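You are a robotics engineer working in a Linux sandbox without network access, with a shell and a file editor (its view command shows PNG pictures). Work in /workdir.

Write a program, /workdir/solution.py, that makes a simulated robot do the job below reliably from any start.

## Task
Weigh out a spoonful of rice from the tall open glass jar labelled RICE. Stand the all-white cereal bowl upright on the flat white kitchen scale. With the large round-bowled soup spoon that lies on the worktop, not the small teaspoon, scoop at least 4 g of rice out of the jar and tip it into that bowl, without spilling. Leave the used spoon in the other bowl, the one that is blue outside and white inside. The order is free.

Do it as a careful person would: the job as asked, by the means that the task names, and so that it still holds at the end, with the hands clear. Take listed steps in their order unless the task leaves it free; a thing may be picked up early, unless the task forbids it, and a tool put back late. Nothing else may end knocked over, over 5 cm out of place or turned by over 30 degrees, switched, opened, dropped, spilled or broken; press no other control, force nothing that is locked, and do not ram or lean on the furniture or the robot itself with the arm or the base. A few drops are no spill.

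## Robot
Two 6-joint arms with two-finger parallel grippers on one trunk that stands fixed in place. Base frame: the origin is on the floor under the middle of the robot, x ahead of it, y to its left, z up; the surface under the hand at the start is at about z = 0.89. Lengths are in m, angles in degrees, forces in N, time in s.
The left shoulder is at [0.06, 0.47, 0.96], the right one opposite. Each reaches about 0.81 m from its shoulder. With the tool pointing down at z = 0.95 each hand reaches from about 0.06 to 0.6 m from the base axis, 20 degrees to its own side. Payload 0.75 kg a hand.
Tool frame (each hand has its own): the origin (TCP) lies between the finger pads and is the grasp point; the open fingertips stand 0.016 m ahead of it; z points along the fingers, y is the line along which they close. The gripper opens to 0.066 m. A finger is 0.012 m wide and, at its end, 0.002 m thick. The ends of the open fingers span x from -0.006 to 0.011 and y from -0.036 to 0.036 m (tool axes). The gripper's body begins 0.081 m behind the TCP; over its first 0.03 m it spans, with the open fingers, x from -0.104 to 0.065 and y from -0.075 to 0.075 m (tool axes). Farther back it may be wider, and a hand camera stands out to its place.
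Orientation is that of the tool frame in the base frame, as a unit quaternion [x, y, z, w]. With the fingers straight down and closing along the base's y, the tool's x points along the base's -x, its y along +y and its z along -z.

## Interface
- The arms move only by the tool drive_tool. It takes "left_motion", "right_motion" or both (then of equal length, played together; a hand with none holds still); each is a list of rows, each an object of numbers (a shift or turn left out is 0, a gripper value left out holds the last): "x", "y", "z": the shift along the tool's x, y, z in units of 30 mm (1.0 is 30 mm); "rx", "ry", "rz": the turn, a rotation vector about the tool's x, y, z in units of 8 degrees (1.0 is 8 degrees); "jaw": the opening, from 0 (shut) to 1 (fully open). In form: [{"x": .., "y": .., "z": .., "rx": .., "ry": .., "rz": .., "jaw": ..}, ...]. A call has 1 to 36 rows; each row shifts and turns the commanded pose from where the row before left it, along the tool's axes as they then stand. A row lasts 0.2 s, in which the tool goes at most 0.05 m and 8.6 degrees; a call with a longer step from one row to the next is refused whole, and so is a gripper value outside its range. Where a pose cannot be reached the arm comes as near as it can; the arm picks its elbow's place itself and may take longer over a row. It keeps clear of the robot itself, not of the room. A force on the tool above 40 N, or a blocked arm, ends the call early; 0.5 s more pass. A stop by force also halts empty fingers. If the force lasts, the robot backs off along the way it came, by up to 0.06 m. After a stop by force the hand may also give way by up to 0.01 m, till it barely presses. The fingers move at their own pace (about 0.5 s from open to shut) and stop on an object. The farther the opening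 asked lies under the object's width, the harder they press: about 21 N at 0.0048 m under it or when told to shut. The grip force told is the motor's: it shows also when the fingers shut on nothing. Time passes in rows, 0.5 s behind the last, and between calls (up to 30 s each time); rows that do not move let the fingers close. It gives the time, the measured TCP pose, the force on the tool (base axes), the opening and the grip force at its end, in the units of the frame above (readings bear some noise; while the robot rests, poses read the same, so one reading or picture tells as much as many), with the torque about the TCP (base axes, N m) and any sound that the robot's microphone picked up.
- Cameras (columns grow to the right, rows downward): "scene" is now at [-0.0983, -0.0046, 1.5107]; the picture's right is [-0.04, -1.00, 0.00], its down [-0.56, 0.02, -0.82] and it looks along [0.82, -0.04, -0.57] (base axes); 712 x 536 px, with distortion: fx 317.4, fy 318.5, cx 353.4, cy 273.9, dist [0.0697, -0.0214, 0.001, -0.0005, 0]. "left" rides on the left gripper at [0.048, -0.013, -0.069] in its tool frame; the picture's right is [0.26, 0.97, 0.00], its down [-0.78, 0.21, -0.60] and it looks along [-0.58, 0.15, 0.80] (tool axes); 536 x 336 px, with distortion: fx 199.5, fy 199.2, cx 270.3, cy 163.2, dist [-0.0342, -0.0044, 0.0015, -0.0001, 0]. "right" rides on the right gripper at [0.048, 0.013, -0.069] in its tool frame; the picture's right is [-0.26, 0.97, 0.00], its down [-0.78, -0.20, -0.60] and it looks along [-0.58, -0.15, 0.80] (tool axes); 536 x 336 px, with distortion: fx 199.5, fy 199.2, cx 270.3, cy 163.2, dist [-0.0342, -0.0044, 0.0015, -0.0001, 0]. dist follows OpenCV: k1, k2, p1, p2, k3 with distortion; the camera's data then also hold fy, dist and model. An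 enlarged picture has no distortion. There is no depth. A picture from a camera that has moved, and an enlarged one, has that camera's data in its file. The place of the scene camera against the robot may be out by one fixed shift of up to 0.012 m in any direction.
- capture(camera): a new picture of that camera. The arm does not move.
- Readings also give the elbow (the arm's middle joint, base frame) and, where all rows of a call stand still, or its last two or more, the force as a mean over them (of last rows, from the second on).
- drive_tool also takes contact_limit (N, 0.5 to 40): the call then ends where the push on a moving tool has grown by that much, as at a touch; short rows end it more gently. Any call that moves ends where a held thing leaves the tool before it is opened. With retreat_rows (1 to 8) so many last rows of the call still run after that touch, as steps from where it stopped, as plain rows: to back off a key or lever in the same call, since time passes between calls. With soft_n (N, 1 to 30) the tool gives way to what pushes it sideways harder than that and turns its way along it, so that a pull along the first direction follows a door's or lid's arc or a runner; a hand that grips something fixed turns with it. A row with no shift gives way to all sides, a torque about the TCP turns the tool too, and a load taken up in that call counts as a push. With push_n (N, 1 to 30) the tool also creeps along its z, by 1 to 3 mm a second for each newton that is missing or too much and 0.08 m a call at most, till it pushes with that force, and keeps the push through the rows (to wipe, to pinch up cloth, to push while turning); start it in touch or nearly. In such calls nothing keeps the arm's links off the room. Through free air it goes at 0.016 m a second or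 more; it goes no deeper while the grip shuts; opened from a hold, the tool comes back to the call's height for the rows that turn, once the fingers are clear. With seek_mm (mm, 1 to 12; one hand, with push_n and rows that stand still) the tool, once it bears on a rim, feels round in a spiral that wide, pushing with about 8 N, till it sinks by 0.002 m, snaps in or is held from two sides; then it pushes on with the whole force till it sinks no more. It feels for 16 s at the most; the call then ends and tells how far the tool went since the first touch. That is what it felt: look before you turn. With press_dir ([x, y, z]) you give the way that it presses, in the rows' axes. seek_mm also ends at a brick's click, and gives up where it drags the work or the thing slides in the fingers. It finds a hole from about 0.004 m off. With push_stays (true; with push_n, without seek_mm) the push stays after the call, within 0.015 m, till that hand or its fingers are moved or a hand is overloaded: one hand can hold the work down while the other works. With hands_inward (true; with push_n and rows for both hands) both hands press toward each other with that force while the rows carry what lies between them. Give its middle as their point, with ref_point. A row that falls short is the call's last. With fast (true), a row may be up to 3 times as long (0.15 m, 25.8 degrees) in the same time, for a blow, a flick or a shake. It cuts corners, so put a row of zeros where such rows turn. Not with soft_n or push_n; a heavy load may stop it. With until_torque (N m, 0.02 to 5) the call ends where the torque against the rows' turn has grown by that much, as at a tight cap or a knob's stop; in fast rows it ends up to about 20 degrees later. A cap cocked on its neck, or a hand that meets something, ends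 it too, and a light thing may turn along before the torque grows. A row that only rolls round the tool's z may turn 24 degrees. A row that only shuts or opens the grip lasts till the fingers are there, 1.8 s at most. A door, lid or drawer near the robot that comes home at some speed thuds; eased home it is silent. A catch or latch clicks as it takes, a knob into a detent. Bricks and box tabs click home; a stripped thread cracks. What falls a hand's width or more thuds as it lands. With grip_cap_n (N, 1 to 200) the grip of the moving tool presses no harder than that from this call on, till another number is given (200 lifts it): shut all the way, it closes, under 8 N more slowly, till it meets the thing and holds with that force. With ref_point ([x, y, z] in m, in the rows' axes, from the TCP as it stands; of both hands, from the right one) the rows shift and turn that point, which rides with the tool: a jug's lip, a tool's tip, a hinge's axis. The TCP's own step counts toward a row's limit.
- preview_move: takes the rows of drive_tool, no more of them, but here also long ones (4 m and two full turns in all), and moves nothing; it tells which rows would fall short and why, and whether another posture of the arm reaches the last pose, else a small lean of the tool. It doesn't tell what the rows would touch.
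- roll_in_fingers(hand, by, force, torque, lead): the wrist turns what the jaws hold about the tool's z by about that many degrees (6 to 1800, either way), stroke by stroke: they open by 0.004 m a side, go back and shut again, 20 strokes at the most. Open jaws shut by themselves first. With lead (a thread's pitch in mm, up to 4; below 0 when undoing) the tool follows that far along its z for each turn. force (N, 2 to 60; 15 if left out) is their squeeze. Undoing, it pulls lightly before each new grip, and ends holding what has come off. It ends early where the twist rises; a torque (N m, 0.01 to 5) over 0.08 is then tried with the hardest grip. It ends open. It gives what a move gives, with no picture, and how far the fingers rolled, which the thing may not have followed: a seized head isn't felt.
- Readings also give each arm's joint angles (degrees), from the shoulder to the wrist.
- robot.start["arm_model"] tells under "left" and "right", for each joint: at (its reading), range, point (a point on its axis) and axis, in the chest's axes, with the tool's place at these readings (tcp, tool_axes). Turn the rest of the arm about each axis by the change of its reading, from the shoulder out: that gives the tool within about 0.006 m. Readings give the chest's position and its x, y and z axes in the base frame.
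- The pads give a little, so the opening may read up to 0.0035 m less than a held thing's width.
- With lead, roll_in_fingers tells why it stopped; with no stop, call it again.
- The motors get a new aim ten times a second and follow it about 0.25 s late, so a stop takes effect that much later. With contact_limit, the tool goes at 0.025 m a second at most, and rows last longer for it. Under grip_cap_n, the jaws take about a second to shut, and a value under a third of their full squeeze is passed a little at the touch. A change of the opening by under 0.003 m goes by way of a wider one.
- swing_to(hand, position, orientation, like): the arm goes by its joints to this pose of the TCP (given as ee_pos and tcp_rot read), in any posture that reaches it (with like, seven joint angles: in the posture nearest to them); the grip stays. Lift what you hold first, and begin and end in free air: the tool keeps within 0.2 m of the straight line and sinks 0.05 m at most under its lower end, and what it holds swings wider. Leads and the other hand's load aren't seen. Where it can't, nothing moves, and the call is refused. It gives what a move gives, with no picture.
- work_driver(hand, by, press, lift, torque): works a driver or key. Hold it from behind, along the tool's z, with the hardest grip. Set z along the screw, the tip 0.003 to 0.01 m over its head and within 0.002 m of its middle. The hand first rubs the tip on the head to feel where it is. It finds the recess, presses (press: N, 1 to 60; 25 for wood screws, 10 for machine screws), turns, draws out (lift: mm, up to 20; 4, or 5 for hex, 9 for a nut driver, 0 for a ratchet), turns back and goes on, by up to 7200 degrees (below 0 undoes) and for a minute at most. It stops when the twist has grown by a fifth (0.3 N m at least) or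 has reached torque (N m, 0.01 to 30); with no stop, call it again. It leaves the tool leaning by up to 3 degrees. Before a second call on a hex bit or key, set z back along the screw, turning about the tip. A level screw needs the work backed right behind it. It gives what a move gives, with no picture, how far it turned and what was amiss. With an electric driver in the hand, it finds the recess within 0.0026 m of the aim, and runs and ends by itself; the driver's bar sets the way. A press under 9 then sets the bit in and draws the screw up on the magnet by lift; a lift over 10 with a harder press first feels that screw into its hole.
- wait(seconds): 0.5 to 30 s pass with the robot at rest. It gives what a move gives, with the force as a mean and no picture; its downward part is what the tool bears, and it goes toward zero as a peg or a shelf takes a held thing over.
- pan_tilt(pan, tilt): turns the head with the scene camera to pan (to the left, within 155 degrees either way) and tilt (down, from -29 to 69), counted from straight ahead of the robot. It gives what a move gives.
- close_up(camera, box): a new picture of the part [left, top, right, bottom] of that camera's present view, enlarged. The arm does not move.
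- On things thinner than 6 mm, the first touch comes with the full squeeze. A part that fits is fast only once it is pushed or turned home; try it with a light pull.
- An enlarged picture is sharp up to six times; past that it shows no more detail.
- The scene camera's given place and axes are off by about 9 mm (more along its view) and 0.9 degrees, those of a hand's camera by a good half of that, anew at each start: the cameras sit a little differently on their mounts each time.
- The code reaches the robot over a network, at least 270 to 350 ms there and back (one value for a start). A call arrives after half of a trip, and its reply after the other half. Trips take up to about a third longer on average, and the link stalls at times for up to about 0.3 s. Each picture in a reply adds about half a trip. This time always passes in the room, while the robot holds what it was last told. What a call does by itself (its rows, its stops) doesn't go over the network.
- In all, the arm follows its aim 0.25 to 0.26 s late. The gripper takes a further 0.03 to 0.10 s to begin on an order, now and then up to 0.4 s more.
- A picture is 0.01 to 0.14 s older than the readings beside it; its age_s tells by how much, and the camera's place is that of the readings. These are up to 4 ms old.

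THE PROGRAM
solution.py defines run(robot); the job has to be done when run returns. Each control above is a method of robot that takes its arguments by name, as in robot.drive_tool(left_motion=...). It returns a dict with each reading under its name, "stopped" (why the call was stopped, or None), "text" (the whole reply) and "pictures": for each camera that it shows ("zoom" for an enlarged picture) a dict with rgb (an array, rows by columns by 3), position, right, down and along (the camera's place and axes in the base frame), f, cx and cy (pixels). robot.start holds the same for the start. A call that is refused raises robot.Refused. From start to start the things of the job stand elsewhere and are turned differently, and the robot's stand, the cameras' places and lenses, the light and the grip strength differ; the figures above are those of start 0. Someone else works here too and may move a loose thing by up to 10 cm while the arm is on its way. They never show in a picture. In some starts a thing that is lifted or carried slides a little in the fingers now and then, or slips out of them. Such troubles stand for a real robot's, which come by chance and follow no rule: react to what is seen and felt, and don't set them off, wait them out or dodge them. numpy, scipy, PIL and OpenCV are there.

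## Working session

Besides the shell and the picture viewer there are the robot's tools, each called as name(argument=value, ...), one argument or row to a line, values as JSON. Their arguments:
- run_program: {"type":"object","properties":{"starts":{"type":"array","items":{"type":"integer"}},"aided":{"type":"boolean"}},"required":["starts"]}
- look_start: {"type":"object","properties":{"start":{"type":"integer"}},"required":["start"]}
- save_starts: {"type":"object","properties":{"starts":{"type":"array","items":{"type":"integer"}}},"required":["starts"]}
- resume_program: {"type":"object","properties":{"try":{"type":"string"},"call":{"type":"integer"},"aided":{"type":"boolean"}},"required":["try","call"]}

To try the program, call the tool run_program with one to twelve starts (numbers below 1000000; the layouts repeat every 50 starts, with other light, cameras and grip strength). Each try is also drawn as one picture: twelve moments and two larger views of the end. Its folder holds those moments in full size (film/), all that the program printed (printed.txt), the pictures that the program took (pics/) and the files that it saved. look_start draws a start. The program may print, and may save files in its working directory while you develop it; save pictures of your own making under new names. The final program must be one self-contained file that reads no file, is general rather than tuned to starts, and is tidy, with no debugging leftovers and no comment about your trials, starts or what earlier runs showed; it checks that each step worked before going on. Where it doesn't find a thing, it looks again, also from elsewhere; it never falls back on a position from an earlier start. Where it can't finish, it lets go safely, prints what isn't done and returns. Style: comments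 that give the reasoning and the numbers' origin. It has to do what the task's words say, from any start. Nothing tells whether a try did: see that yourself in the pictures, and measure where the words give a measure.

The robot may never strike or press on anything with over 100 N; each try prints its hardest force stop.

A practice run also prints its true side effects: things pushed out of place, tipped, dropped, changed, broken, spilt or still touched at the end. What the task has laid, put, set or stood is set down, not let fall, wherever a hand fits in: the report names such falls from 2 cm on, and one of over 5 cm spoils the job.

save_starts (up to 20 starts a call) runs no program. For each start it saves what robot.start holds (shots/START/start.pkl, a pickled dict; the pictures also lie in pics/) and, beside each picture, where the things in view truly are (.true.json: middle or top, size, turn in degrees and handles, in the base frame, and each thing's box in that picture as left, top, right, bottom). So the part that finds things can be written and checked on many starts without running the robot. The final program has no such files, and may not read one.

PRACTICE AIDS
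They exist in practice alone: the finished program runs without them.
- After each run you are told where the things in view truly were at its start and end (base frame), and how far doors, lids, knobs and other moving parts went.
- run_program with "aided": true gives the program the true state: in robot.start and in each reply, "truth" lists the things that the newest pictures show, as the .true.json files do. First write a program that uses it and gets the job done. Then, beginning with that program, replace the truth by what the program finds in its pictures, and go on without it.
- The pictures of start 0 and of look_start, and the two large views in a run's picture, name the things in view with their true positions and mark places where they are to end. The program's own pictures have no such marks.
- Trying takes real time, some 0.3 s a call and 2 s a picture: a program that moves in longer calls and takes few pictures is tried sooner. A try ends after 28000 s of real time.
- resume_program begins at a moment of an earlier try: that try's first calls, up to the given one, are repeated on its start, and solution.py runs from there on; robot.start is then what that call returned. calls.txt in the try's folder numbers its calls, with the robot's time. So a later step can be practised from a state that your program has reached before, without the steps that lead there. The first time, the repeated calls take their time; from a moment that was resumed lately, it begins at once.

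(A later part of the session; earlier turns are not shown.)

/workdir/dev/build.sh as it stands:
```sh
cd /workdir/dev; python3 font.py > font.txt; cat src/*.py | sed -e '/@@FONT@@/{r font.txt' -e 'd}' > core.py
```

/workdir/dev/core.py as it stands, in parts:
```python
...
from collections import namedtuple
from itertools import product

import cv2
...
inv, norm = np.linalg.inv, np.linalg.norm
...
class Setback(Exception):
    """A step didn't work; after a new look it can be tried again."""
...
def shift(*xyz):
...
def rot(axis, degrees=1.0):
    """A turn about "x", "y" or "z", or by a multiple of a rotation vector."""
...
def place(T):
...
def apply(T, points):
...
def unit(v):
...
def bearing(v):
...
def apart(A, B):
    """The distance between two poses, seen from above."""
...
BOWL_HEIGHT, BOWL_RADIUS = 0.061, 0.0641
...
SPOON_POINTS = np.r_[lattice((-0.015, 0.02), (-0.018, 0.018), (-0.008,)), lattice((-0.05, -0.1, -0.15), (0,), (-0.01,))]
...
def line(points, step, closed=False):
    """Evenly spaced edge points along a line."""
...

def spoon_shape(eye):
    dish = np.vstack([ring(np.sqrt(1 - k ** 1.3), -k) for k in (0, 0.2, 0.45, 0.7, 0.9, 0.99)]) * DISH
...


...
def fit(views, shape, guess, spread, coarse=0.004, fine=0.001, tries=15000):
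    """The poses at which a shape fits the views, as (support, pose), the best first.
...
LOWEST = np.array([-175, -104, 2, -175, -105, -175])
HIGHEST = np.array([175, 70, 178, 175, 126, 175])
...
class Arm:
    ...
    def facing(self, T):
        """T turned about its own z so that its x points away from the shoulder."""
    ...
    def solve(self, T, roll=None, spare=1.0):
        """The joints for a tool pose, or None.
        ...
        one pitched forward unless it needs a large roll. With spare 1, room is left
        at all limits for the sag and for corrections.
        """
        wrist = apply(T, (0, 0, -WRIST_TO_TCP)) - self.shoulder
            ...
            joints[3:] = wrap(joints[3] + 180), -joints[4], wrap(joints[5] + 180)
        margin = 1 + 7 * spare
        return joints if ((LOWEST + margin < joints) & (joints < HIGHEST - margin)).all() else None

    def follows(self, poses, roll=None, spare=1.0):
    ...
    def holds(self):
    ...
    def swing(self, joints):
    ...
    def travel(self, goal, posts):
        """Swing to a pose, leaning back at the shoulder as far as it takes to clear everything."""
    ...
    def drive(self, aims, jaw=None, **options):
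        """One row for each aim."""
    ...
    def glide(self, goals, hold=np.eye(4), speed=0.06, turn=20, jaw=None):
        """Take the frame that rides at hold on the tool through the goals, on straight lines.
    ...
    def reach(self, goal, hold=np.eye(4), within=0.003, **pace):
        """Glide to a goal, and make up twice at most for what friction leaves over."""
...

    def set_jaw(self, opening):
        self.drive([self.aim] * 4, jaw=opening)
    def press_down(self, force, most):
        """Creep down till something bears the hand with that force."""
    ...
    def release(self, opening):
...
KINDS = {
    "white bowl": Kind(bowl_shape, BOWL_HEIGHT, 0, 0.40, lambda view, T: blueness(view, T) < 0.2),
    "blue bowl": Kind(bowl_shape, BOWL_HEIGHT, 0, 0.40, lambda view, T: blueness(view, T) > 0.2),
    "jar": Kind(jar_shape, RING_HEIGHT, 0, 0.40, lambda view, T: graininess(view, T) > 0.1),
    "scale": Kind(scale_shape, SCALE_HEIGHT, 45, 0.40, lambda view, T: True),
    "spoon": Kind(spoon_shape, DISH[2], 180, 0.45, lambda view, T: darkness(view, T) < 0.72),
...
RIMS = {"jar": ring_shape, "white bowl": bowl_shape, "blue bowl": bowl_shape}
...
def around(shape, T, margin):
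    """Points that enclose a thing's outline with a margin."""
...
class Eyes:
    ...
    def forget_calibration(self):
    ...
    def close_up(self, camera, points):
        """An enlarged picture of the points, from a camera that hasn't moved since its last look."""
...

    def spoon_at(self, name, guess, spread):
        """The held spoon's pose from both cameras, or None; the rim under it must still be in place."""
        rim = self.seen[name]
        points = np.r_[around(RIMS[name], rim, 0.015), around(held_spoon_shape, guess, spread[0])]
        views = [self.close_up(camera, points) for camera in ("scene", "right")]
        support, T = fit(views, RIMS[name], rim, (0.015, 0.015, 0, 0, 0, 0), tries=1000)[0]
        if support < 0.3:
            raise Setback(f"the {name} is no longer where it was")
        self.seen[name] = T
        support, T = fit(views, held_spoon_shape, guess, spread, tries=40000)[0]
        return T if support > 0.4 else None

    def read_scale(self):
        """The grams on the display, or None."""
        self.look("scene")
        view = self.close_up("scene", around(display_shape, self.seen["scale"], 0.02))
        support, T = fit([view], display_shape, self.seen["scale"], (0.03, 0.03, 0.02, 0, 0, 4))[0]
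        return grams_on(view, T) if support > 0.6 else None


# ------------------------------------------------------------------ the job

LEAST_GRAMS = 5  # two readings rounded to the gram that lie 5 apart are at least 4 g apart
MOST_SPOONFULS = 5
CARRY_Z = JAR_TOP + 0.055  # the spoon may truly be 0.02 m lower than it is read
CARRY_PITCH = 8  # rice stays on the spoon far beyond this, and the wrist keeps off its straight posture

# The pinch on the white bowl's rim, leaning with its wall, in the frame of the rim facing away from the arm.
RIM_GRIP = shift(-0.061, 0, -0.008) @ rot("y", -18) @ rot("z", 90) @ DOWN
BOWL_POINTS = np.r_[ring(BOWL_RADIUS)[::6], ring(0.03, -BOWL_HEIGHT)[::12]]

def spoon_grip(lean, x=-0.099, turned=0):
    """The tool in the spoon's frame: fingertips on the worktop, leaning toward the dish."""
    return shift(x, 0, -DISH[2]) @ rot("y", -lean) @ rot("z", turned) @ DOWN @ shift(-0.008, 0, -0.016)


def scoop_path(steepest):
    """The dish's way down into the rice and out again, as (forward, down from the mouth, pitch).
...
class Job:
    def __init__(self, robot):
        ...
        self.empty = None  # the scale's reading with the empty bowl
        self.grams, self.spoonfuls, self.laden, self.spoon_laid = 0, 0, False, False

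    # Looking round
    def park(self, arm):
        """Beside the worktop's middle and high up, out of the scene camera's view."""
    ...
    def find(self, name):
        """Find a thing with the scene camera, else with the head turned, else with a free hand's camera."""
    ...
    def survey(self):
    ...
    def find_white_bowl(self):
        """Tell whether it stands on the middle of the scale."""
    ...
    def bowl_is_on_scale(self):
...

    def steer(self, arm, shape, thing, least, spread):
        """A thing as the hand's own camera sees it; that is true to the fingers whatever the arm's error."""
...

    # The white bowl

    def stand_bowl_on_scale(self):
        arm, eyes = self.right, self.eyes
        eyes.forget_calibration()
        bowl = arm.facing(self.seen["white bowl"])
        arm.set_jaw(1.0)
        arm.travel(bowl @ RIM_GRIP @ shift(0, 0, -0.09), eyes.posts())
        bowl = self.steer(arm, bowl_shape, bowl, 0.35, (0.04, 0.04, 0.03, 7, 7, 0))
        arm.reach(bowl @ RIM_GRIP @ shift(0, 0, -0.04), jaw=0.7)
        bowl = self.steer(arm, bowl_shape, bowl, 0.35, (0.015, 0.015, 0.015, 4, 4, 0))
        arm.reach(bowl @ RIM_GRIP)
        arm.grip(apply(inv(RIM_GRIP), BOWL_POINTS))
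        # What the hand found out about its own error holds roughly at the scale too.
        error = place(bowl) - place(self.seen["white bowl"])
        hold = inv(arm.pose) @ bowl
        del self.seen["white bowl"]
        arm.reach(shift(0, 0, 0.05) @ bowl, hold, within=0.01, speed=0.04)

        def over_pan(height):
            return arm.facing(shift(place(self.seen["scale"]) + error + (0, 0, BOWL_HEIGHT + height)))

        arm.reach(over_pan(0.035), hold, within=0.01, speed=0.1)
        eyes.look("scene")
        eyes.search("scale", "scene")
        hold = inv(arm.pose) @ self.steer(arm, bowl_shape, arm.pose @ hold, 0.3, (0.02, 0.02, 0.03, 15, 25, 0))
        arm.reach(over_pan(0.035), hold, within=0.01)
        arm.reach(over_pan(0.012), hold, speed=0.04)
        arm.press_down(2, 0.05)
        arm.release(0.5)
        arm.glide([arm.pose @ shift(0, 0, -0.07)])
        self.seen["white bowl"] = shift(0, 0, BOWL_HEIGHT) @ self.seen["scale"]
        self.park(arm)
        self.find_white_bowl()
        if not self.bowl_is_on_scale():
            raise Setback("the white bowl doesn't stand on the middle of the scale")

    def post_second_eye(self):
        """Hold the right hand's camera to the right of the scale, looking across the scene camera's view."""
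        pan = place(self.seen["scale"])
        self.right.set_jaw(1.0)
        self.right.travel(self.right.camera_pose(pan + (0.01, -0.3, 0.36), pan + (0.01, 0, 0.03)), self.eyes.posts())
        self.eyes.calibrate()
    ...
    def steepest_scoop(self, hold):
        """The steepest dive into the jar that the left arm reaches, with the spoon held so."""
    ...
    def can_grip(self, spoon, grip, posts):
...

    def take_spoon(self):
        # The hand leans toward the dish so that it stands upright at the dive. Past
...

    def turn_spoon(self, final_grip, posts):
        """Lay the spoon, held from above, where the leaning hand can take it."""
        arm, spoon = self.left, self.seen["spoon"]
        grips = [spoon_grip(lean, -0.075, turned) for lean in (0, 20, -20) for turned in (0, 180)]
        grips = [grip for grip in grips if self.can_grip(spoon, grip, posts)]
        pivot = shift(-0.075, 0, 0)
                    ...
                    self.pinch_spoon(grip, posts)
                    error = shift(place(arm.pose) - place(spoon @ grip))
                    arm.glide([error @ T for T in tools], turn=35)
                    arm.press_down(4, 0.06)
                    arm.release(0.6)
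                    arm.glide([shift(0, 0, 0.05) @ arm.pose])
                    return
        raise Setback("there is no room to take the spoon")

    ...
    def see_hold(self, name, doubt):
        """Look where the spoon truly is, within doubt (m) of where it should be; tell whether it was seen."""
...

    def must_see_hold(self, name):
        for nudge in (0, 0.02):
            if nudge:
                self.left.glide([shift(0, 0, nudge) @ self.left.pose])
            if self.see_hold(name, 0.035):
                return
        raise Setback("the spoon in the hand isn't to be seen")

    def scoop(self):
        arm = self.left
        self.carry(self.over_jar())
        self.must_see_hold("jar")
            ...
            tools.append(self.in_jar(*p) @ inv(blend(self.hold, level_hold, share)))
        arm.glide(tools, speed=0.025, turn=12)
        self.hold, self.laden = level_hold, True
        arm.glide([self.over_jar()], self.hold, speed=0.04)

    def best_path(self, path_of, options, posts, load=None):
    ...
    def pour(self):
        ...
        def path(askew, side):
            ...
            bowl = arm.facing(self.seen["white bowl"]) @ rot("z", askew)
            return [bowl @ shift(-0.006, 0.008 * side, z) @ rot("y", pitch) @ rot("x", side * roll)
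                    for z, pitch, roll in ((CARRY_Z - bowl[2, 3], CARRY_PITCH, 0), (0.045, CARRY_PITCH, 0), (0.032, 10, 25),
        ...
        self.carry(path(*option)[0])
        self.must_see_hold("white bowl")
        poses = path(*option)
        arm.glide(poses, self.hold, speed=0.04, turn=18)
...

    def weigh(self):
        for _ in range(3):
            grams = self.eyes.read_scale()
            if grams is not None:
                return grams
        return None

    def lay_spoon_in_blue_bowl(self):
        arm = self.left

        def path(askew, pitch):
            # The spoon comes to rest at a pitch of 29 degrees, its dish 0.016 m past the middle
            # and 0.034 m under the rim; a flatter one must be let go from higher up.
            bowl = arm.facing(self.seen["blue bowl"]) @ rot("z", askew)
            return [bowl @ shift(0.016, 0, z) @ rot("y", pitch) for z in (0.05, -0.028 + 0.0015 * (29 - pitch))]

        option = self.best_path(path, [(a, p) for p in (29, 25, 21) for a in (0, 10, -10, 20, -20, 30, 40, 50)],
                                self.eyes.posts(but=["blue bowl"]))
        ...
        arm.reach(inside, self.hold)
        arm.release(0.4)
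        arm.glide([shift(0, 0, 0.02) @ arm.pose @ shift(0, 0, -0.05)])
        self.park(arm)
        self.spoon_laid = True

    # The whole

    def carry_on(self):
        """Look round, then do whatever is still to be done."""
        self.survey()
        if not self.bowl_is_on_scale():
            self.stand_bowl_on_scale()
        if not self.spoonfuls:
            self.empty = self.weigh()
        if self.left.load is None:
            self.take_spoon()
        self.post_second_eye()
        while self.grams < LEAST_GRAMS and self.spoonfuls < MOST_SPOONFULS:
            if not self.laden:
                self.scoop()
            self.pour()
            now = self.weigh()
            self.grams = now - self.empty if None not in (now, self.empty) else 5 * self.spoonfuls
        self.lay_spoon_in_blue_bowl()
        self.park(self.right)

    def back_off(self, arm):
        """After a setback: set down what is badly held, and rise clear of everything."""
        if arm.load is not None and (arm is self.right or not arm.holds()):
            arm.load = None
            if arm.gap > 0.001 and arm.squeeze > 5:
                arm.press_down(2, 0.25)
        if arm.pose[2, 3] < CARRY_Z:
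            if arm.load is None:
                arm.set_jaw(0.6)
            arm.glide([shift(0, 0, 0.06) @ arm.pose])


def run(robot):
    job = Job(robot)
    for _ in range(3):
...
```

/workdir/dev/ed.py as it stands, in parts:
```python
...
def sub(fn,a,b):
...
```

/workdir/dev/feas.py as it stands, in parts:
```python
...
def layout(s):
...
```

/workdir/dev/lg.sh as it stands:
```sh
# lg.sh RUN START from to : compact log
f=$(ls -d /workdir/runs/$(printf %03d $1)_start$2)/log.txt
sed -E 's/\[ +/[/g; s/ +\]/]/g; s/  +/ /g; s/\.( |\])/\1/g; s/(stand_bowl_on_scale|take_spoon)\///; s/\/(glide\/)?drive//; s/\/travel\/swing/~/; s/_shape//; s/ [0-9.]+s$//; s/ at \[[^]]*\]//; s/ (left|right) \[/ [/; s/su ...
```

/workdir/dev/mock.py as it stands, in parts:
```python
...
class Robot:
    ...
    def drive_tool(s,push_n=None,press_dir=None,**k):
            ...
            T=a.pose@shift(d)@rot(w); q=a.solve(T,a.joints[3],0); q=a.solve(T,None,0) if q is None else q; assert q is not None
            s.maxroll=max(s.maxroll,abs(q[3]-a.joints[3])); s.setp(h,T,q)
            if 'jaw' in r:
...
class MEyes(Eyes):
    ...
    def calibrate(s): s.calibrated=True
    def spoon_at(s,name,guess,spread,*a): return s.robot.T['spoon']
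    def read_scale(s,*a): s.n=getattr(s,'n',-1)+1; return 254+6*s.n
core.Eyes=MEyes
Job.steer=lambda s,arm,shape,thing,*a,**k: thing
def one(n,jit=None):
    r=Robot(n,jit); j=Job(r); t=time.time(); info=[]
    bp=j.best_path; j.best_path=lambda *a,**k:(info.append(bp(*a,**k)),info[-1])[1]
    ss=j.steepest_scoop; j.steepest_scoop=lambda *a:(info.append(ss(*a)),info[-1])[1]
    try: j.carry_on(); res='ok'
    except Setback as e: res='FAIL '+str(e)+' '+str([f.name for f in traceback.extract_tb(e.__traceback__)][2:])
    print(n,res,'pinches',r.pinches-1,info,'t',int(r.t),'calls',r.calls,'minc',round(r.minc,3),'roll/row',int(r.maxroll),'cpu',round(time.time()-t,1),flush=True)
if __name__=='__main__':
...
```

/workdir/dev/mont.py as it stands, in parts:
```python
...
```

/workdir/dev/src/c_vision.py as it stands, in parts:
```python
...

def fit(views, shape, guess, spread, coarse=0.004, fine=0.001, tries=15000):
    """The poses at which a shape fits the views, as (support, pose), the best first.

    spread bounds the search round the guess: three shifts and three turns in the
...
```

View /workdir/out/a.png

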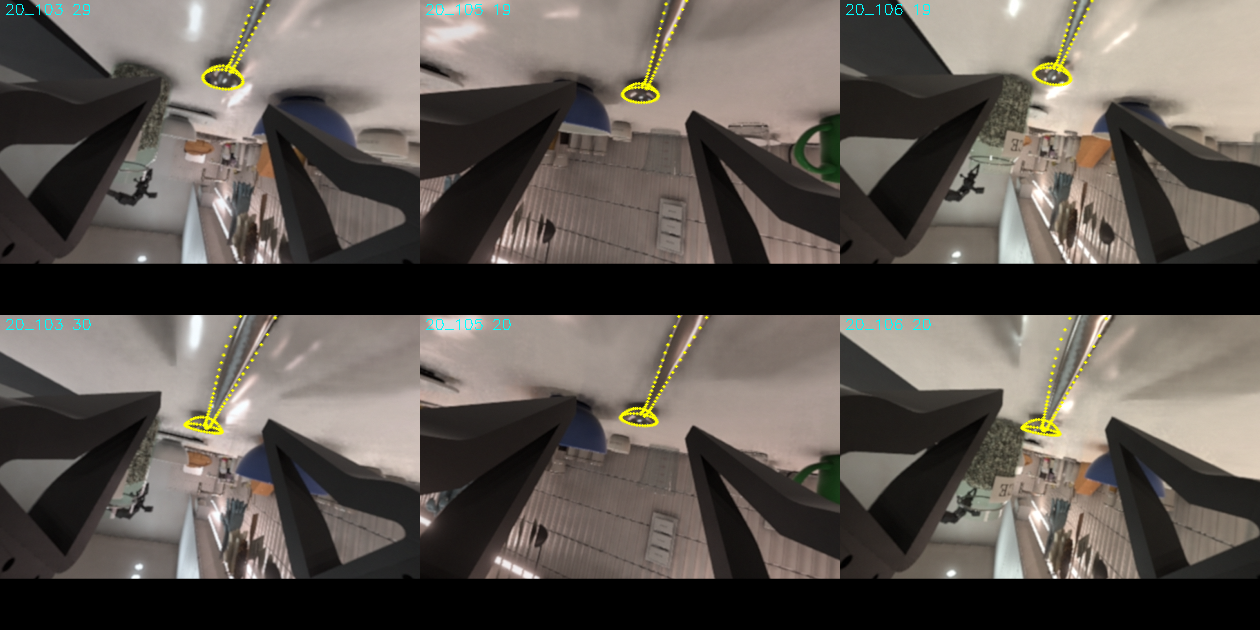

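```bash
cd /workdir/dev; grep -hE "^F.*steer bowl" ../runs/0{19,20}*/log.txt | sed -E 's/\[ +/[/g; s/  +/ /g' | cut -c1-150 | head -0; cat > t1.py <<'E'
from fv import *
import time,re
np.set_printoptions(precision=0,suppress=True,linewidth=200)
for d in sorted(glob.glob('/workdir/runs/0[12][90]_start1??')):
    run=d.split('/')[-1].replace('start','')
    for l in open(d+'/log.txt'):
        m=re.match(r'F(\d+) \S*steer (\w+)',l)
        if not m: continue
        F=loadfit(run,int(m[1]))
        if F['spread'][0]<.03 or F['true'] is None: continue
        G=F['true']; out=[]
        for dd in ((0,0),(0,.08),(0,-.08),(.08,0),(-.08,0)):
            t=time.time()
            r=fit(F['views'],F['shape'],F['guess']@shift(dd,0),(.11,.11,.025,7,7,12*(m[2]=='spoon_shape')),coarse=.005,tries=100000); T=r[0][1]
            out.append('%.2f %s'%(r[0][0],(place(T)-place(G))*1000))
        print(run,m[1],m[2][:5],'old %.2f'%F['res'][0][0],(place(F['res'][0][1])-place(G))*1000,'|',' '.join(out),'%.1fs'%(time.time()-t),flush=True)
E
python3 t1.py
```

```text
020_103 9 bowl_ old 0.55 [  6.   2. -15.] | 0.59 [  4.  -1. -11.] 0.41 [ -3.   9. -11.] 0.60 [  3.  -1. -11.] 0.59 [  3.  -1. -11.] 0.59 [  4.  -1. -11.] 0.8s
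020_103 19 bowl_ old 0.60 [ 8.  0. -4.] | 0.60 [ 8.  0. -4.] 0.60 [ 8.  0. -4.] 0.60 [ 8.  0. -4.] 0.60 [ 8.  0. -4.] 0.60 [ 8.  0. -4.] 1.0s
020_103 29 spoon old 0.49 [ 8.  2. -9.] | 0.49 [  8.   0. -10.] 0.49 [  8.   1. -10.] 0.47 [  9.  -3. -12.] 0.49 [  8.   2. -10.] 0.49 [  8.   0. -11.] 0.8s
020_105 9 bowl_ old 0.68 [-3.  3. -4.] | 0.68 [-2.  3. -4.] 0.68 [-3.  3. -4.] 0.68 [-2.  3. -4.] 0.68 [-3.  3. -4.] 0.68 [-2.  3. -4.] 0.6s
020_105 19 spoon old 0.50 [-4.  9.  3.] | 0.49 [-5.  9.  4.] 0.48 [-3.  9.  4.] 0.48 [-3.  9.  4.] 0.46 [ 45.  -1. -12.] 0.47 [-2.  9.  4.] 1.1s
020_106 9 bowl_ old 0.70 [10. -1. -6.] | 0.70 [10. -1. -6.] 0.70 [10. -2. -6.] 0.70 [10. -1. -6.] 0.70 [10. -1. -6.] 0.70 [10. -1. -6.] 0.8s
020_106 19 spoon old 0.54 [ -4.   3. -15.] | 0.54 [ -4.   3. -14.] 0.54 [ -4.   3. -15.] 0.54 [ -4.   2. -15.] 0.50 [ -4.   1. -15.] 0.53 [ -5.   5. -14.] 1.2s
020_106 32 spoon old 0.54 [ -4.   2. -15.] | 0.49 [ -4.   2. -15.] 0.49 [ -4.   1. -16.] 0.49 [ -4.   2. -15.] 0.53 [ -4.   3. -15.] 0.48 [ -4.   2. -15.] 1.1s
020_106 45 spoon old 0.51 [ -4.   3. -15.] | 0.51 [ -4.   4. -14.] 0.50 [ -4.   5. -14.] 0.51 [ -4.   3. -15.] 0.45 [ -4.   4. -15.] 0.45 [ -4.   3. -15.] 0.9s
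020_110 9 bowl_ old 0.47 [-14.  -1.   1.] | 0.65 [ -0.   3. -11.] 0.64 [ -0.   3. -11.] 0.65 [  0.   4. -12.] 0.65 [  0.   3. -11.] 0.39 [-23.  -5.   1.] 0.9s
```

```bash
cd /workdir/dev; cat > t1.py <<'E'
from fv import *
import time,re,spy
np.set_printoptions(precision=0,suppress=True,linewidth=200)
ims=[]
for d in sorted(glob.glob('/workdir/runs/0[12][90]_start1??')):
    run=d.split('/')[-1].replace('start','')
    ls=[l for l in open(d+'/log.txt') if re.match(r'F(\d+) stand_bowl_on_scale/search',l)]
    if len(ls)<2: continue
    F=loadfit(run,int(ls[1].split()[0][1:])); v=F['views'][0]
    G=min(spy.true_poses(v.picture['truth'])['bowl'],key=lambda G:G[1,3])
    g=shift(place(G)+(.015,-.02,.015))
    r=fit([v],bowl_shape,g,(.04,.04,.04,20,20,0),tries=100000); T=r[0][1]
    print(run,['%.2f'%x[0] for x in r[:3]],(place(T)-place(G))*1000,np.degrees(T[:2,2]),'scale sup %.2f'%F['res'][0][0],(place(F['res'][0][1])-place(F['true']))*1000, 'bowl z',G[2,3])
    ims.append(draw(v,bowl_shape,[T],400,crop=False,text=run))
show(ims,3)
E
python3 t1.py
```

```text
020_103 ['0.54', '0.54', '0.54'] [ 1. -7.  4.] [1. 6.] scale sup 0.80 [  2. -11.   5.] bowl z 1.0
020_105 ['0.40', '0.40', '0.37'] [  3.  -0. -17.] [-1. -1.] scale sup 0.83 [  8.   1. -22.] bowl z 1.01
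020_106 ['0.33', '0.33', '0.32'] [ 42.   6. -25.] [-12.  15.] scale sup 0.80 [-1.  0. -5.] bowl z 1.017
020_110 ['0.33', '0.33', '0.33'] [-22.   5.  10.] [-19.  -5.] scale sup 0.82 [ 15.  16. -20.] bowl z 1.004
```

View /workdir/out/a.png

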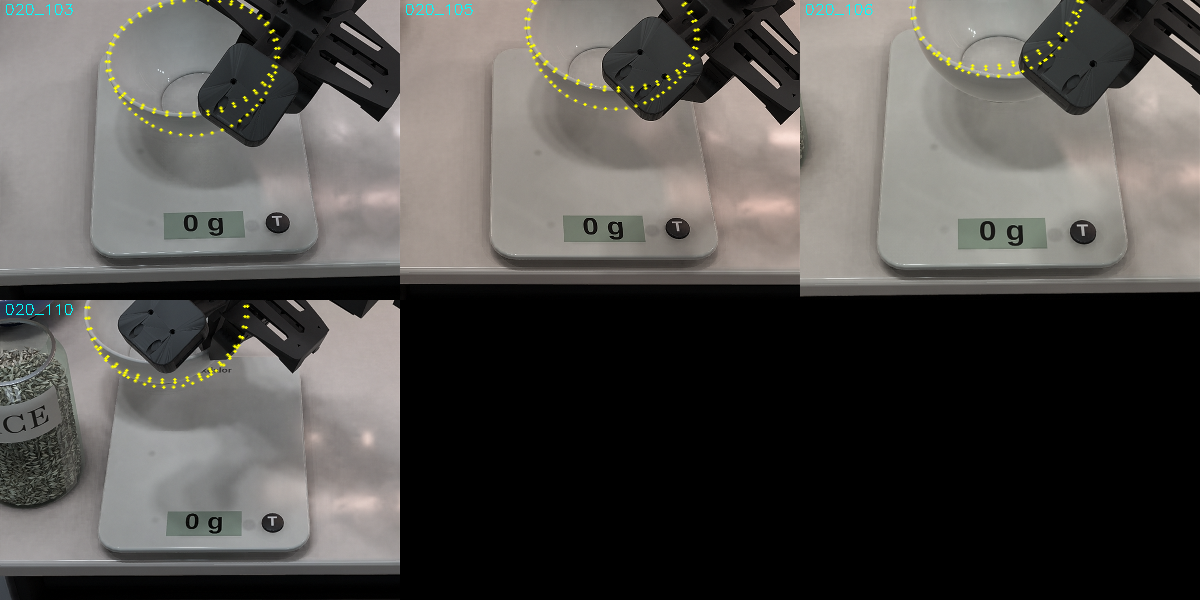

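```bash
cd /workdir/dev; cat > e1.py <<'E'
from ed import *
sub(D,'''        at all limits for the sag and for corrections.
''','''        at all limits for the sag and for corrections, and the wrist keeps off its
        straight posture, where the arm can't follow a line.
''')
sub(D,'''        margin = 1 + 7 * spare
        return joints if ((LOWEST + margin < joints) & (joints < HIGHEST - margin)).all() else None
''','''        room = np.minimum(joints - LOWEST, HIGHEST - joints).min()
        return joints if room > 1 + 7 * spare and abs(joints[4]) >= 13 * spare else None
''')
sub(D,'''    def set_jaw(self, opening):''','''    def rise(self, distance):
        """Draw back, half upward and half along the fingers."""
        way = unit((0, 0, 1) - self.pose[:3, 2])
        self.drive([shift(d * way) @ self.aim for d in np.linspace(0, distance, 9)[1:]])

    def set_jaw(self, opening):''')
part(E,'    def spoon_at(','    def read_scale','''    def spoon_at(self, name, guess, spread):
        """The held spoon's pose over a rim, or None; the rim must still be in place.

        Over a bowl one camera will do, as the hand may hide the spoon from the
        other. That tells the dish's direction well, but not its distance.
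        """
        rim = self.seen[name]
        points = np.r_[around(RIMS[name], rim, 0.015), around(held_spoon_shape, guess, spread[0])]
        views = [self.close_up(camera, points) for camera in ("scene", "right")]
        support, T = fit(views, RIMS[name], rim, (0.015, 0.015, 0, 0, 0, 0), tries=1000)[0]
        if support < 0.4:
            raise Setback(f"the {name} is no longer where it was")
        self.seen[name] = T
        _, T = fit(views, held_spoon_shape, guess, spread, tries=40000)[0]
        if min(view.shows(held_spoon_shape, T) for view in views) > 0.4:
            return T
        if name == "jar":
            return None
        support, T, eye = max(((*fit([view], held_spoon_shape, guess, spread, tries=40000)[0], view.eye)
                               for view in views), key=lambda found: found[0])
        miss, ray = place(T) - place(guess), unit(place(T) - eye)
        return shift(miss - ray * (miss @ ray)) @ guess if support > 0.45 else None

    def sees_spoon_near(self, guess):
        view = self.close_up("scene", around(spoon_shape, guess, 0.04))
        return fit([view], spoon_shape, guess, (0.025, 0.025, 0.02, 25, 10, 30), tries=60000)[0][0] > 0.4

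''')
part(E,'    def read_scale',None,'''    def read_scale(self, camera):
        """The grams on the display, or None."""
        self.look(camera)
        view = self.close_up(camera, around(display_shape, self.seen["scale"], 0.02))
        support, T = fit([view], display_shape, self.seen["scale"], (0.03, 0.03, 0.02, 0, 0, 4))[0]
        return grams_on(view, T) if support > 0.6 else None

''')
sub(C,'''

def fit(views''','''
    def shows(self, shape, T):
        return self.support(T[None], shape(apply(inv(T), self.eye)), 0.001)[0]


def fit(views''')

part(J,'    def steer(','    # The white bowl','''    def steer(self, arm, name, thing, within):
        """A thing as the hand's own camera sees it; that is true to the fingers whatever the arm's error.

        The search is wide enough to find a thing that was moved, rather than a poor likeness in its old place.
        """
        kind = KINDS[name]
        spread = (0.12, 0.12, 0.025, 7, 7, min(kind.turn, 15))
        support, T = fit([self.eyes.look(arm.side)], kind.shape, thing, spread, coarse=0.005, tries=150000)[0]
        if support < 0.4 or apart(T, thing) > within:
            raise Setback(f"the {name} is no longer where it was")
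        return T

''')
part(J,'    def stand_bowl_on_scale','    def post_second_eye','''    def stand_bowl_on_scale(self):
        arm, eyes = self.right, self.eyes
        eyes.forget_calibration()
        bowl = arm.facing(self.seen["white bowl"])
        arm.set_jaw(1.0)
        arm.travel(bowl @ RIM_GRIP @ shift(0, 0, -0.09), eyes.posts())
        bowl = self.steer(arm, "white bowl", bowl, 0.04)
        arm.reach(bowl @ RIM_GRIP @ shift(0, 0, -0.04), jaw=0.7)
        bowl = self.steer(arm, "white bowl", bowl, 0.02)
        arm.reach(bowl @ RIM_GRIP)
        arm.grip(apply(inv(RIM_GRIP), BOWL_POINTS))
        # The hand and the scene camera disagree about the scale much as they do about the bowl.
        error = np.clip(place(bowl) - place(self.seen.pop("white bowl")), -0.02, 0.02)
        hold = inv(arm.pose) @ bowl

        def over_pan(height):
            middle = arm.facing(shift(place(self.seen["scale"]) + error + (0, 0, BOWL_HEIGHT + height)))
            for short in np.linspace(0, 0.025, 6):
                if arm.solve(middle @ shift(-short, 0, 0) @ inv(hold), spare=0.3) is not None:
                    break
            return middle @ shift(-short, 0, 0)

        arm.reach(shift(0, 0, 0.05) @ bowl, hold, within=0.01, speed=0.04)
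        arm.reach(over_pan(0.032), hold, within=0.01, speed=0.1)
        eyes.look("scene")
        eyes.search("scale", "scene")
        # The bowl's weight tilts it in the fingers.
        support, T = fit([eyes.look("right")], bowl_shape, arm.pose @ hold, (0.02, 0.02, 0.03, 15, 25, 0), tries=40000)[0]
        if support > 0.35:
            hold = inv(arm.pose) @ T
        arm.reach(over_pan(0.032), hold, within=0.01)
        arm.reach(over_pan(0.012), hold, speed=0.04)
        arm.press_down(2, 0.05)
        arm.release(0.5)
        arm.glide([arm.pose @ shift(0, 0, -0.07)])
        self.seen["white bowl"] = shift(0, 0, BOWL_HEIGHT) @ self.seen["scale"]
        self.park(arm)
        self.find_white_bowl()
        if not self.bowl_is_on_scale():
            raise Setback("the white bowl doesn't stand on the middle of the scale")

''')
part(J,'    def take_spoon','    def turn_spoon','''    def choose_grip(self):
        """A way to take the spoon, and what to keep clear of; the spoon is laid otherwise if it has to be."""
        # The hand leans toward the dish so that it stands upright at the dive. Past
        # 52 degrees its camera would meet the worktop; a far jar needs all of that.
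        grips = [spoon_grip(lean) for lean in (46, 52, 40, 34)]
        grips = [grip for grip in grips if self.steepest_scoop(inv(grip)) > 50] or [spoon_grip(52)]
        for _ in range(3):
            self.find("spoon")
            posts = np.r_[self.eyes.posts(), self.eyes.clutter()]
            for grip in grips:
                if self.can_grip(self.seen["spoon"], grip, posts):
                    return grip, posts
            self.turn_spoon(grips[0], posts)
            self.park(self.left)
        raise Setback("the spoon doesn't come to lie where it can be taken")

    def pinch_spoon(self, grip, posts):
        arm, spoon = self.left, self.seen["spoon"]
        arm.set_jaw(1.0)
        arm.travel(shift(0, 0, 0.06) @ spoon @ grip, posts)
        # The hand's camera sees the spoon from low down, so its height and tilt are left to the worktop.
        along = apply(grip, FINGERTIPS)[0]
        seen = self.steer(arm, "spoon", spoon, 0.04) @ shift(along, 0, 0)
        spoon = shift(seen[:2, 3], spoon[2, 3]) @ rot("z", bearing(seen[:2, 0])) @ shift(-along, 0, 0)
        self.pinch = spoon @ grip
        arm.glide([shift(0, 0, 0.03) @ self.pinch], jaw=0.6)
        arm.reach(shift(0, 0, 0.012) @ self.pinch, speed=0.03)
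        arm.press_down(4, 0.04)
        arm.grip(apply(inv(grip), SPOON_POINTS))
        self.hold, self.laden = inv(grip), False
        arm.glide([shift(0, 0, 0.025) @ arm.pose], speed=0.04)

    def put_spoon_down(self):
        """Lower the spoon the last bit onto the worktop, and let go."""
        self.left.press_down(4, 0.08)
        self.left.release(0.6)
        self.left.glide([shift(0, 0, 0.05) @ self.left.pose])

    def put_spoon_back(self):
        self.left.travel(shift(0, 0, 0.07) @ self.pinch, self.eyes.posts())
        self.left.glide([shift(0, 0, 0.025) @ self.pinch], speed=0.04)
        self.put_spoon_down()

''')
sub(J,'''                    error = shift(place(arm.pose) - place(spoon @ grip))
                    arm.glide([error @ T for T in tools], turn=35)
                    arm.press_down(4, 0.06)
                    arm.release(0.6)
                    arm.glide([shift(0, 0, 0.05) @ arm.pose])
                    return
''','''                    error = shift(place(arm.pose) - place(tools[0]))
                    arm.glide([error @ T for T in tools], turn=35)
                    return self.put_spoon_down()
''')
sub(J,'''DOWN @ shift(-0.008, 0, -0.016)''','''DOWN @ shift(-FINGERTIPS)''')
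sub(J,'''BOWL_POINTS = np.r_''','''FINGERTIPS = np.array([0.008, 0, 0.016])  # their corner that meets the worktop first
BOWL_POINTS = np.r_''')
part(J,'    def must_see_hold','    def scoop','''    def must_see_hold(self, name):
        """Look twice; a spoon that has shifted too far in the fingers is put down, to be taken anew."""
        for nudge in (0, 0.02):
            if nudge:
                self.left.glide([shift(0, 0, nudge) @ self.left.pose])
            if self.see_hold(name, 0.035):
                return
        self.put_spoon_back()
        raise Setback("the spoon wasn't seen where the hand should hold it")

''')
sub(J,'''        arm.glide(tools, speed=0.025, turn=12)
        self.hold, self.laden = level_hold, True
''','''        self.hold, self.laden = level_hold, True
        arm.glide(tools, speed=0.025, turn=12)
''')
sub(J,'shift(-0.006, 0.008 * side, z)','shift(-0.01, 0.013 * side, z)')
sub(J,'''        self.must_see_hold("white bowl")
''','''        self.see_hold("white bowl", 0.03)  # if the rice hides its outline, the hold seen at the jar is good enough
''')
part(J,'    def weigh(','    def lay_spoon','''    def weigh(self):
        """The scale's reading, or None if no camera can make it out."""
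        for camera in ("scene", "scene", "right") if self.eyes.calibrated else ("scene",) * 3:
            grams = self.eyes.read_scale(camera)
            if grams is not None:
                return grams
        return None

    def weigh_out_rice(self):
        while self.grams < LEAST_GRAMS and self.spoonfuls < MOST_SPOONFULS:
            if not self.laden:
                self.scoop()
            self.pour()
            now = self.weigh()
            self.grams = BLIND_GRAMS * self.spoonfuls if None in (now, self.empty) else now - self.empty

''')
sub(J,'MOST_SPOONFULS = 5\n','MOST_SPOONFULS, MOST_SETBACKS = 6, 10\nBLIND_GRAMS = 2  # what a spoonful is counted as if the display can\'t be read: a third of a full one\n')
part(J,'''        arm.release(0.4)''',None,'''        arm.release(0.4)
        self.laid, self.laden = inv(shift(place(self.seen["blue bowl"]))) @ path(option[0], 29)[1], False
        arm.rise(0.07)

    def spoon_is_in_blue_bowl(self):
        return self.laid is not None and self.eyes.sees_spoon_near(shift(place(self.seen["blue bowl"])) @ self.laid)

    # The whole

    def carry_on(self):
        """Look round, then do whatever is still to be done; tell whether there was nothing."""
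        self.survey()
        bowl_stands, spoon_lies = self.bowl_is_on_scale(), self.spoon_is_in_blue_bowl()
        if not bowl_stands:
            self.stand_bowl_on_scale()
        if not self.spoonfuls:
            self.empty = self.weigh()
        if not spoon_lies:
            choice = self.choose_grip() if self.left.load is None else None
            self.post_second_eye()
            if choice:
                self.pinch_spoon(*choice)
                self.left.glide([shift(0, 0, 0.035) @ self.left.pose])
            self.weigh_out_rice()
            self.lay_spoon_in_blue_bowl()
        return bowl_stands and spoon_lies

    def back_off(self, arm):
        """After a setback: set the bowl down if it is held, and rise clear of everything."""
        if arm.load is not None and (arm is self.right or not arm.holds()):
            arm.load = None
            if arm.gap > 0.001 and arm.squeeze > 5:
                with suppress(Setback):
                    arm.press_down(2, 0.25)
        with suppress(Setback):
            if arm.pose[2, 3] < CARRY_Z + 0.02:
                if arm.load is None:
                    arm.set_jaw(0.6)
                arm.rise(0.08)
        with suppress(Setback):
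            if norm(place(arm.aim) - place(arm.pose)) > 0.03:
                arm.swing(arm.joints)  # brings a stray aim back to where the arm is

    def give_up(self):
        """Get rid of the spoon gently, and take the hands away."""
        for way in (self.lay_spoon_in_blue_bowl, self.put_spoon_back):
            with suppress(Setback):
                if self.left.load is not None:
                    way()
        for arm in (self.left, self.right):
            with suppress(Setback):
                self.park(arm)

    def report(self):
        if not ("white bowl" in self.seen and "scale" in self.seen and self.bowl_is_on_scale()):
            print("Not done: the white bowl doesn't stand on the scale.")
        if self.grams < LEAST_GRAMS:
            print(f"Not done: only {self.grams} g of rice are in the white bowl.")
        if self.laid is None:
            print("Not done: the spoon doesn't lie in the blue bowl.")


def run(robot):
    job = Job(robot)
    for _ in range(MOST_SETBACKS):
        try:
            if job.carry_on():
                break
        except Setback as setback:
            print("Setback:", setback)
            job.back_off(job.left)
            job.back_off(job.right)
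    else:
        job.give_up()
    job.report()
''')
sub(J,'''        self.grams, self.spoonfuls, self.laden, self.spoon_laid = 0, 0, False, False
''','''        self.pinch = None  # where the left tool took the spoon
        self.laid = None  # the spoon as it was laid, from the blue bowl's middle
        self.grams, self.spoonfuls, self.laden = 0, 0, False
''')
sub(J,'''        return self.laid is not None and self.eyes.sees_spoon_near(shift(place(self.seen["blue bowl"])) @ self.laid)
''','''        if self.laid is not None and not self.eyes.sees_spoon_near(shift(place(self.seen["blue bowl"])) @ self.laid):
            self.laid = None
        return self.laid is not None
''')
sub(A,'from itertools import product\n','from contextlib import suppress\nfrom itertools import product\n')
sub('/workdir/dev/mock.py',"Job.steer=lambda s,arm,shape,thing,*a,**k: thing","Job.steer=lambda s,arm,shape,thing,*a,**k: thing\ncore.fit=lambda v,sh,g,*a,**k:[(.9,g)]")
sub('/workdir/dev/mock.py',"    def read_scale","    def sees_spoon_near(s,g): return True\n    def read_scale")
sub('/workdir/dev/mock.py',"s.n=getattr(s,'n',-1)+1; return 254+6*s.n","s.n=getattr(s,'n',-1)+1; return 254+6*s.n")
sub('/workdir/dev/mock.py',"try: j.carry_on(); res='ok'","pp=j.pinch_spoon; j.pinch_spoon=lambda g,p:(info.append(('lean',round(np.degrees(np.arcsin(g[0,2]))),int(g[1,1]))),pp(g,p))\n    try: j.carry_on(); res='ok' if j.carry_on() else 'again'")
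sub('/workdir/dev/mock.py',"ss=j.steepest_scoop; j.steepest_scoop=lambda *a:(info.append(ss(*a)),info[-1])[1]","sp=core.scoop_path; sc=j.scoop; j.scoop=lambda:(sc(),info.append(j.steepest_scoop(j.hold)))")
sub('/workdir/dev/mock.py',"s.maxroll=max(s.maxroll,abs(q[3]-a.joints[3]));","s.maxroll=max(s.maxroll,abs(q[3]-a.joints[3])); s.minp=min(getattr(s,'minp',99),abs(q[4]));")
sub('/workdir/dev/mock.py',"'cpu',round(time.time()-t,1)","'minp',int(r.minp),'cpu',round(time.time()-t)")
E
python3 e1.py && sh build.sh && (python3 mock.py $(seq 0 24) > /tmp/m1 & python3 mock.py $(seq 25 49) > /tmp/m2; wait; cat /tmp/m1 /tmp/m2 | sed "s/'lean', //g; s/ t [0-9]* calls [0-9]*//; s/pinches //")
```

```text
0 ok 2 [(0, 1), (52, 1), 45, (20, 1), (-10, 25)] minc 0.038 roll/row 3 minp 30 cpu 1
1 ok 1 [(46, 1), 55, (20, 1), (0, 29)] minc 0.06 roll/row 4 minp 47 cpu 1
2 ok 1 [(46, 1), 57, (40, 1), (0, 29)] minc 0.056 roll/row 4 minp 45 cpu 1
3 ok 1 [(46, 1), 57, (20, 1), (0, 29)] minc 0.032 roll/row 4 minp 46 cpu 1
4 ok 1 [(46, 1), 57, (30, 1), (0, 29)] minc 0.043 roll/row 3 minp 49 cpu 1
5 ok 1 [(34, 1), 53, (20, 1), (-10, 29)] minc 0.036 roll/row 5 minp 18 cpu 1
6 ok 1 [(46, 1), 57, (20, 1), (0, 29)] minc 0.04 roll/row 4 minp 45 cpu 1
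7 ok 1 [(46, 1), 57, (20, 1), (0, 29)] minc 0.054 roll/row 4 minp 44 cpu 1
8 ok 1 [(46, 1), 57, (40, 1), (0, 29)] minc 0.066 roll/row 4 minp 48 cpu 1
9 ok 1 [(46, 1), 57, (10, 1), (-20, 29)] minc 0.042 roll/row 7 minp 28 cpu 1
10 ok 2 [(0, -1), (46, 1), 57, (30, 1), (-10, 29)] minc 0.049 roll/row 4 minp 27 cpu 1
11 ok 1 [(46, 1), 57, (30, 1), (-10, 29)] minc 0.045 roll/row 3 minp 45 cpu 1
12 ok 2 [(0, -1), (46, 1), 57, (30, 1), (0, 29)] minc 0.036 roll/row 3 minp 48 cpu 1
13 ok 1 [(46, 1), 57, (10, 1), (-10, 29)] minc 0.041 roll/row 8 minp 25 cpu 1
14 ok 1 [(46, 1), 57, (30, 1), (0, 29)] minc 0.076 roll/row 9 minp 14 cpu 1
15 ok 1 [(52, 1), 53, (30, 1), (0, 29)] minc 0.048 roll/row 4 minp 45 cpu 1
16 ok 2 [(0, 1), (46, 1), 57, (20, 1), (0, 29)] minc 0.033 roll/row 4 minp 45 cpu 2
17 ok 1 [(34, 1), 55, (30, 1), (0, 29)] minc 0.044 roll/row 4 minp 17 cpu 1
18 ok 1 [(46, 1), 57, (10, 1), (0, 29)] minc 0.046 roll/row 7 minp 39 cpu 1
19 ok 1 [(46, 1), 57, (20, 1), (0, 29)] minc 0.044 roll/row 4 minp 45 cpu 1
20 ok 1 [(46, 1), 57, (20, 1), (-10, 29)] minc 0.041 roll/row 4 minp 40 cpu 1
21 ok 2 [(0, 1), (46, 1), 57, (40, 1), (0, 29)] minc 0.038 roll/row 5 minp 29 cpu 2
22 ok 1 [(46, 1), 57, (30, 1), (0, 29)] minc 0.043 roll/row 3 minp 45 cpu 2
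23 ok 1 [(46, 1), 55, (10, 1), (-20, 25)] minc 0.051 roll/row 7 minp 18 cpu 1
24 ok 2 [(0, 1), (46, 1), 57, (30, 1), (-20, 29)] minc 0.035 roll/row 3 minp 47 cpu 1
25 ok 1 [(46, 1), 57, (30, 1), (0, 29)] minc 0.048 roll/row 3 minp 49 cpu 1
26 ok 1 [(46, 1), 57, (20, 1), (-10, 29)] minc 0.041 roll/row 4 minp 44 cpu 1
27 ok 1 [(40, 1), 57, (30, 1), (0, 29)] minc 0.056 roll/row 5 minp 13 cpu 1
28 ok 2 [(0, 1), (46, 1), 57, (20, 1), (0, 29)] minc 0.041 roll/row 4 minp 30 cpu 1
29 ok 1 [(46, 1), 57, (10, 1), (0, 29)] minc 0.044 roll/row 7 minp 28 cpu 1
30 ok 1 [(46, 1), 57, (10, 1), (-20, 29)] minc 0.033 roll/row 7 minp 41 cpu 1
31 ok 1 [(46, 1), 57, (20, 1), (10, 29)] minc 0.035 roll/row 4 minp 29 cpu 1
32 ok 1 [(46, 1), 57, (30, 1), (0, 29)] minc 0.07 roll/row 4 minp 36 cpu 1
33 ok 1 [(46, 1), 57, (30, 1), (0, 29)] minc 0.054 roll/row 4 minp 32 cpu 1
34 ok 1 [(46, 1), 57, (20, 1), (-10, 29)] minc 0.04 roll/row 4 minp 46 cpu 1
35 ok 1 [(46, 1), 57, (20, 1), (0, 25)] minc 0.033 roll/row 4 minp 48 cpu 1
36 ok 1 [(46, 1), 57, (30, 1), (0, 29)] minc 0.06 roll/row 3 minp 49 cpu 1
37 ok 2 [(0, 1), (46, 1), 57, (30, 1), (0, 29)] minc 0.035 roll/row 3 minp 46 cpu 1
38 ok 1 [(46, 1), 55, (30, 1), (-10, 29)] minc 0.037 roll/row 4 minp 34 cpu 1
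39 ok 2 [(-20, 0), (46, 1), 57, (20, 1), (0, 29)] minc 0.032 roll/row 4 minp 30 cpu 1
40 ok 1 [(46, 1), 57, (30, 1), (0, 29)] minc 0.052 roll/row 3 minp 46 cpu 2
41 ok 2 [(0, -1), (46, 1), 57, (10, 1), (0, 29)] minc 0.036 roll/row 7 minp 40 cpu 1
42 ok 2 [(0, 1), (46, 1), 57, (30, 1), (0, 29)] minc 0.025 roll/row 4 minp 31 cpu 1
43 ok 1 [(46, 1), 57, (30, 1), (0, 29)] minc 0.043 roll/row 3 minp 47 cpu 1
44 ok 1 [(46, 1), 57, (30, 1), (-10, 29)] minc 0.036 roll/row 3 minp 50 cpu 1
45 ok 2 [(0, 1), (46, 1), 57, (20, 1), (0, 29)] minc 0.062 roll/row 4 minp 46 cpu 2
46 ok 1 [(46, 1), 57, (30, 1), (0, 29)] minc 0.052 roll/row 4 minp 46 cpu 1
47 ok 1 [(46, 1), 57, (40, 1), (0, 29)] minc 0.04 roll/row 4 minp 46 cpu 1
48 ok 1 [(34, 1), 57, (20, 1), (-20, 25)] minc 0.024 roll/row 5 minp 46 cpu 1
49 ok 1 [(46, 1), 57, (30, 1), (0, 29)] minc 0.068 roll/row 3 minp 47 cpu 1
```

```bash
cd /workdir/dev; python3 - <<'E'
from ed import *
sub(J,"for lean in (0, 20, -20) for turned in (0, 180)]","for turned in (0,) for lean in (0, 20, -20)]")
E
sh build.sh; python3 mock.py 0 10 12 16 21 24 28 37 39 41 42 45 48 | sed "s/'lean', //g; s/ t [0-9]* calls [0-9]*//; s/pinches //"; python3 -c "
from feas import layout
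for n in (0,10,12,16,21,24,28,37,39,41,42,45,48): L=layout(n); print(n,L['sp'],L['yaw'])"
```

```text
0 ok 2 [(0, 1), (52, 1), 45, (20, 1), (-10, 25)] minc 0.038 roll/row 3 minp 30 cpu 2
10 FAIL there is no room to take the spoon ['choose_grip', 'turn_spoon'] 0 [] minc 0.095 roll/row 1 minp 49 cpu 7
12 FAIL there is no room to take the spoon ['choose_grip', 'turn_spoon'] 0 [] minc 0.121 roll/row 1 minp 48 cpu 3
16 ok 2 [(0, 1), (46, 1), 57, (20, 1), (0, 29)] minc 0.033 roll/row 4 minp 45 cpu 1
21 ok 2 [(0, 1), (46, 1), 57, (40, 1), (0, 29)] minc 0.038 roll/row 5 minp 29 cpu 1
24 ok 2 [(0, 1), (46, 1), 57, (30, 1), (-20, 29)] minc 0.035 roll/row 3 minp 47 cpu 1
28 ok 2 [(0, 1), (46, 1), 57, (20, 1), (0, 29)] minc 0.041 roll/row 4 minp 30 cpu 1
37 ok 2 [(0, 1), (46, 1), 57, (30, 1), (0, 29)] minc 0.035 roll/row 3 minp 46 cpu 1
39 ok 2 [(-20, 0), (46, 1), 57, (20, 1), (0, 29)] minc 0.032 roll/row 4 minp 30 cpu 1
41 ok 2 [(-20, 0), (46, 1), 57, (20, 1), (0, 29)] minc 0.045 roll/row 4 minp 28 cpu 1
42 ok 2 [(0, 1), (46, 1), 57, (30, 1), (0, 29)] minc 0.025 roll/row 4 minp 31 cpu 1
45 ok 2 [(0, 1), (46, 1), 57, (20, 1), (0, 29)] minc 0.062 roll/row 4 minp 46 cpu 1
48 ok 1 [(34, 1), 57, (20, 1), (-20, 25)] minc 0.024 roll/row 5 minp 46 cpu 1
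0 [0.484 0.216 0.899] -29.0
10 [0.515 0.401 0.899] 176.0
12 [0.506 0.339 0.899] 171.0
16 [0.445 0.351 0.899] -174.0
21 [0.432 0.321 0.899] 75.0
24 [0.467 0.317 0.899] -150.0
28 [0.419 0.333 0.899] 39.0
37 [0.462 0.281 0.899] -173.0
39 [0.403 0.398 0.899] 14.0
41 [0.458 0.327 0.899] 148.0
42 [0.374 0.319 0.899] 94.0
45 [0.401 0.294 0.899] -179.0
48 [0.43  0.345 0.899] -176.0
```

```bash
cd /workdir/dev; python3 - <<'E'
from ed import *
part(J,"        grips = [spoon_grip(lean, -0.075","        grips = [grip for grip in grips if self.can_grip","""        grips = [spoon_grip(lean, -0.075, turned) for lean, turned in ((0, 0), (20, 0), (-20, 0), (0, 180))]
""")
sub(J,"""        arm.travel(shift(0, 0, 0.06) @ spoon @ grip, posts)
        # The hand's""","""        back = 0.05 if grip[1, 1] < 0 else 0  # a hand that is turned round has to stand back to see the dish
        arm.travel(spoon @ shift(back, 0, 0.06) @ grip, posts)
        # The hand's""")
E
sh build.sh; python3 mock.py 10 12 41 | sed "s/'lean', //g; s/ t [0-9]* calls [0-9]*//; s/pinches //"; cat /workdir/solution.py
```

```text
10 ok 2 [(0, -1), (46, 1), 57, (30, 1), (-10, 29)] minc 0.047 roll/row 4 minp 28 cpu 1
12 ok 2 [(0, -1), (46, 1), 57, (30, 1), (0, 29)] minc 0.036 roll/row 3 minp 48 cpu 1
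41 ok 2 [(0, -1), (46, 1), 57, (20, 1), (0, 29)] minc 0.036 roll/row 4 minp 45 cpu 1
import sys; sys.path.insert(0,'/workdir/dev')
import spy
def run(robot): spy.run(robot)
```

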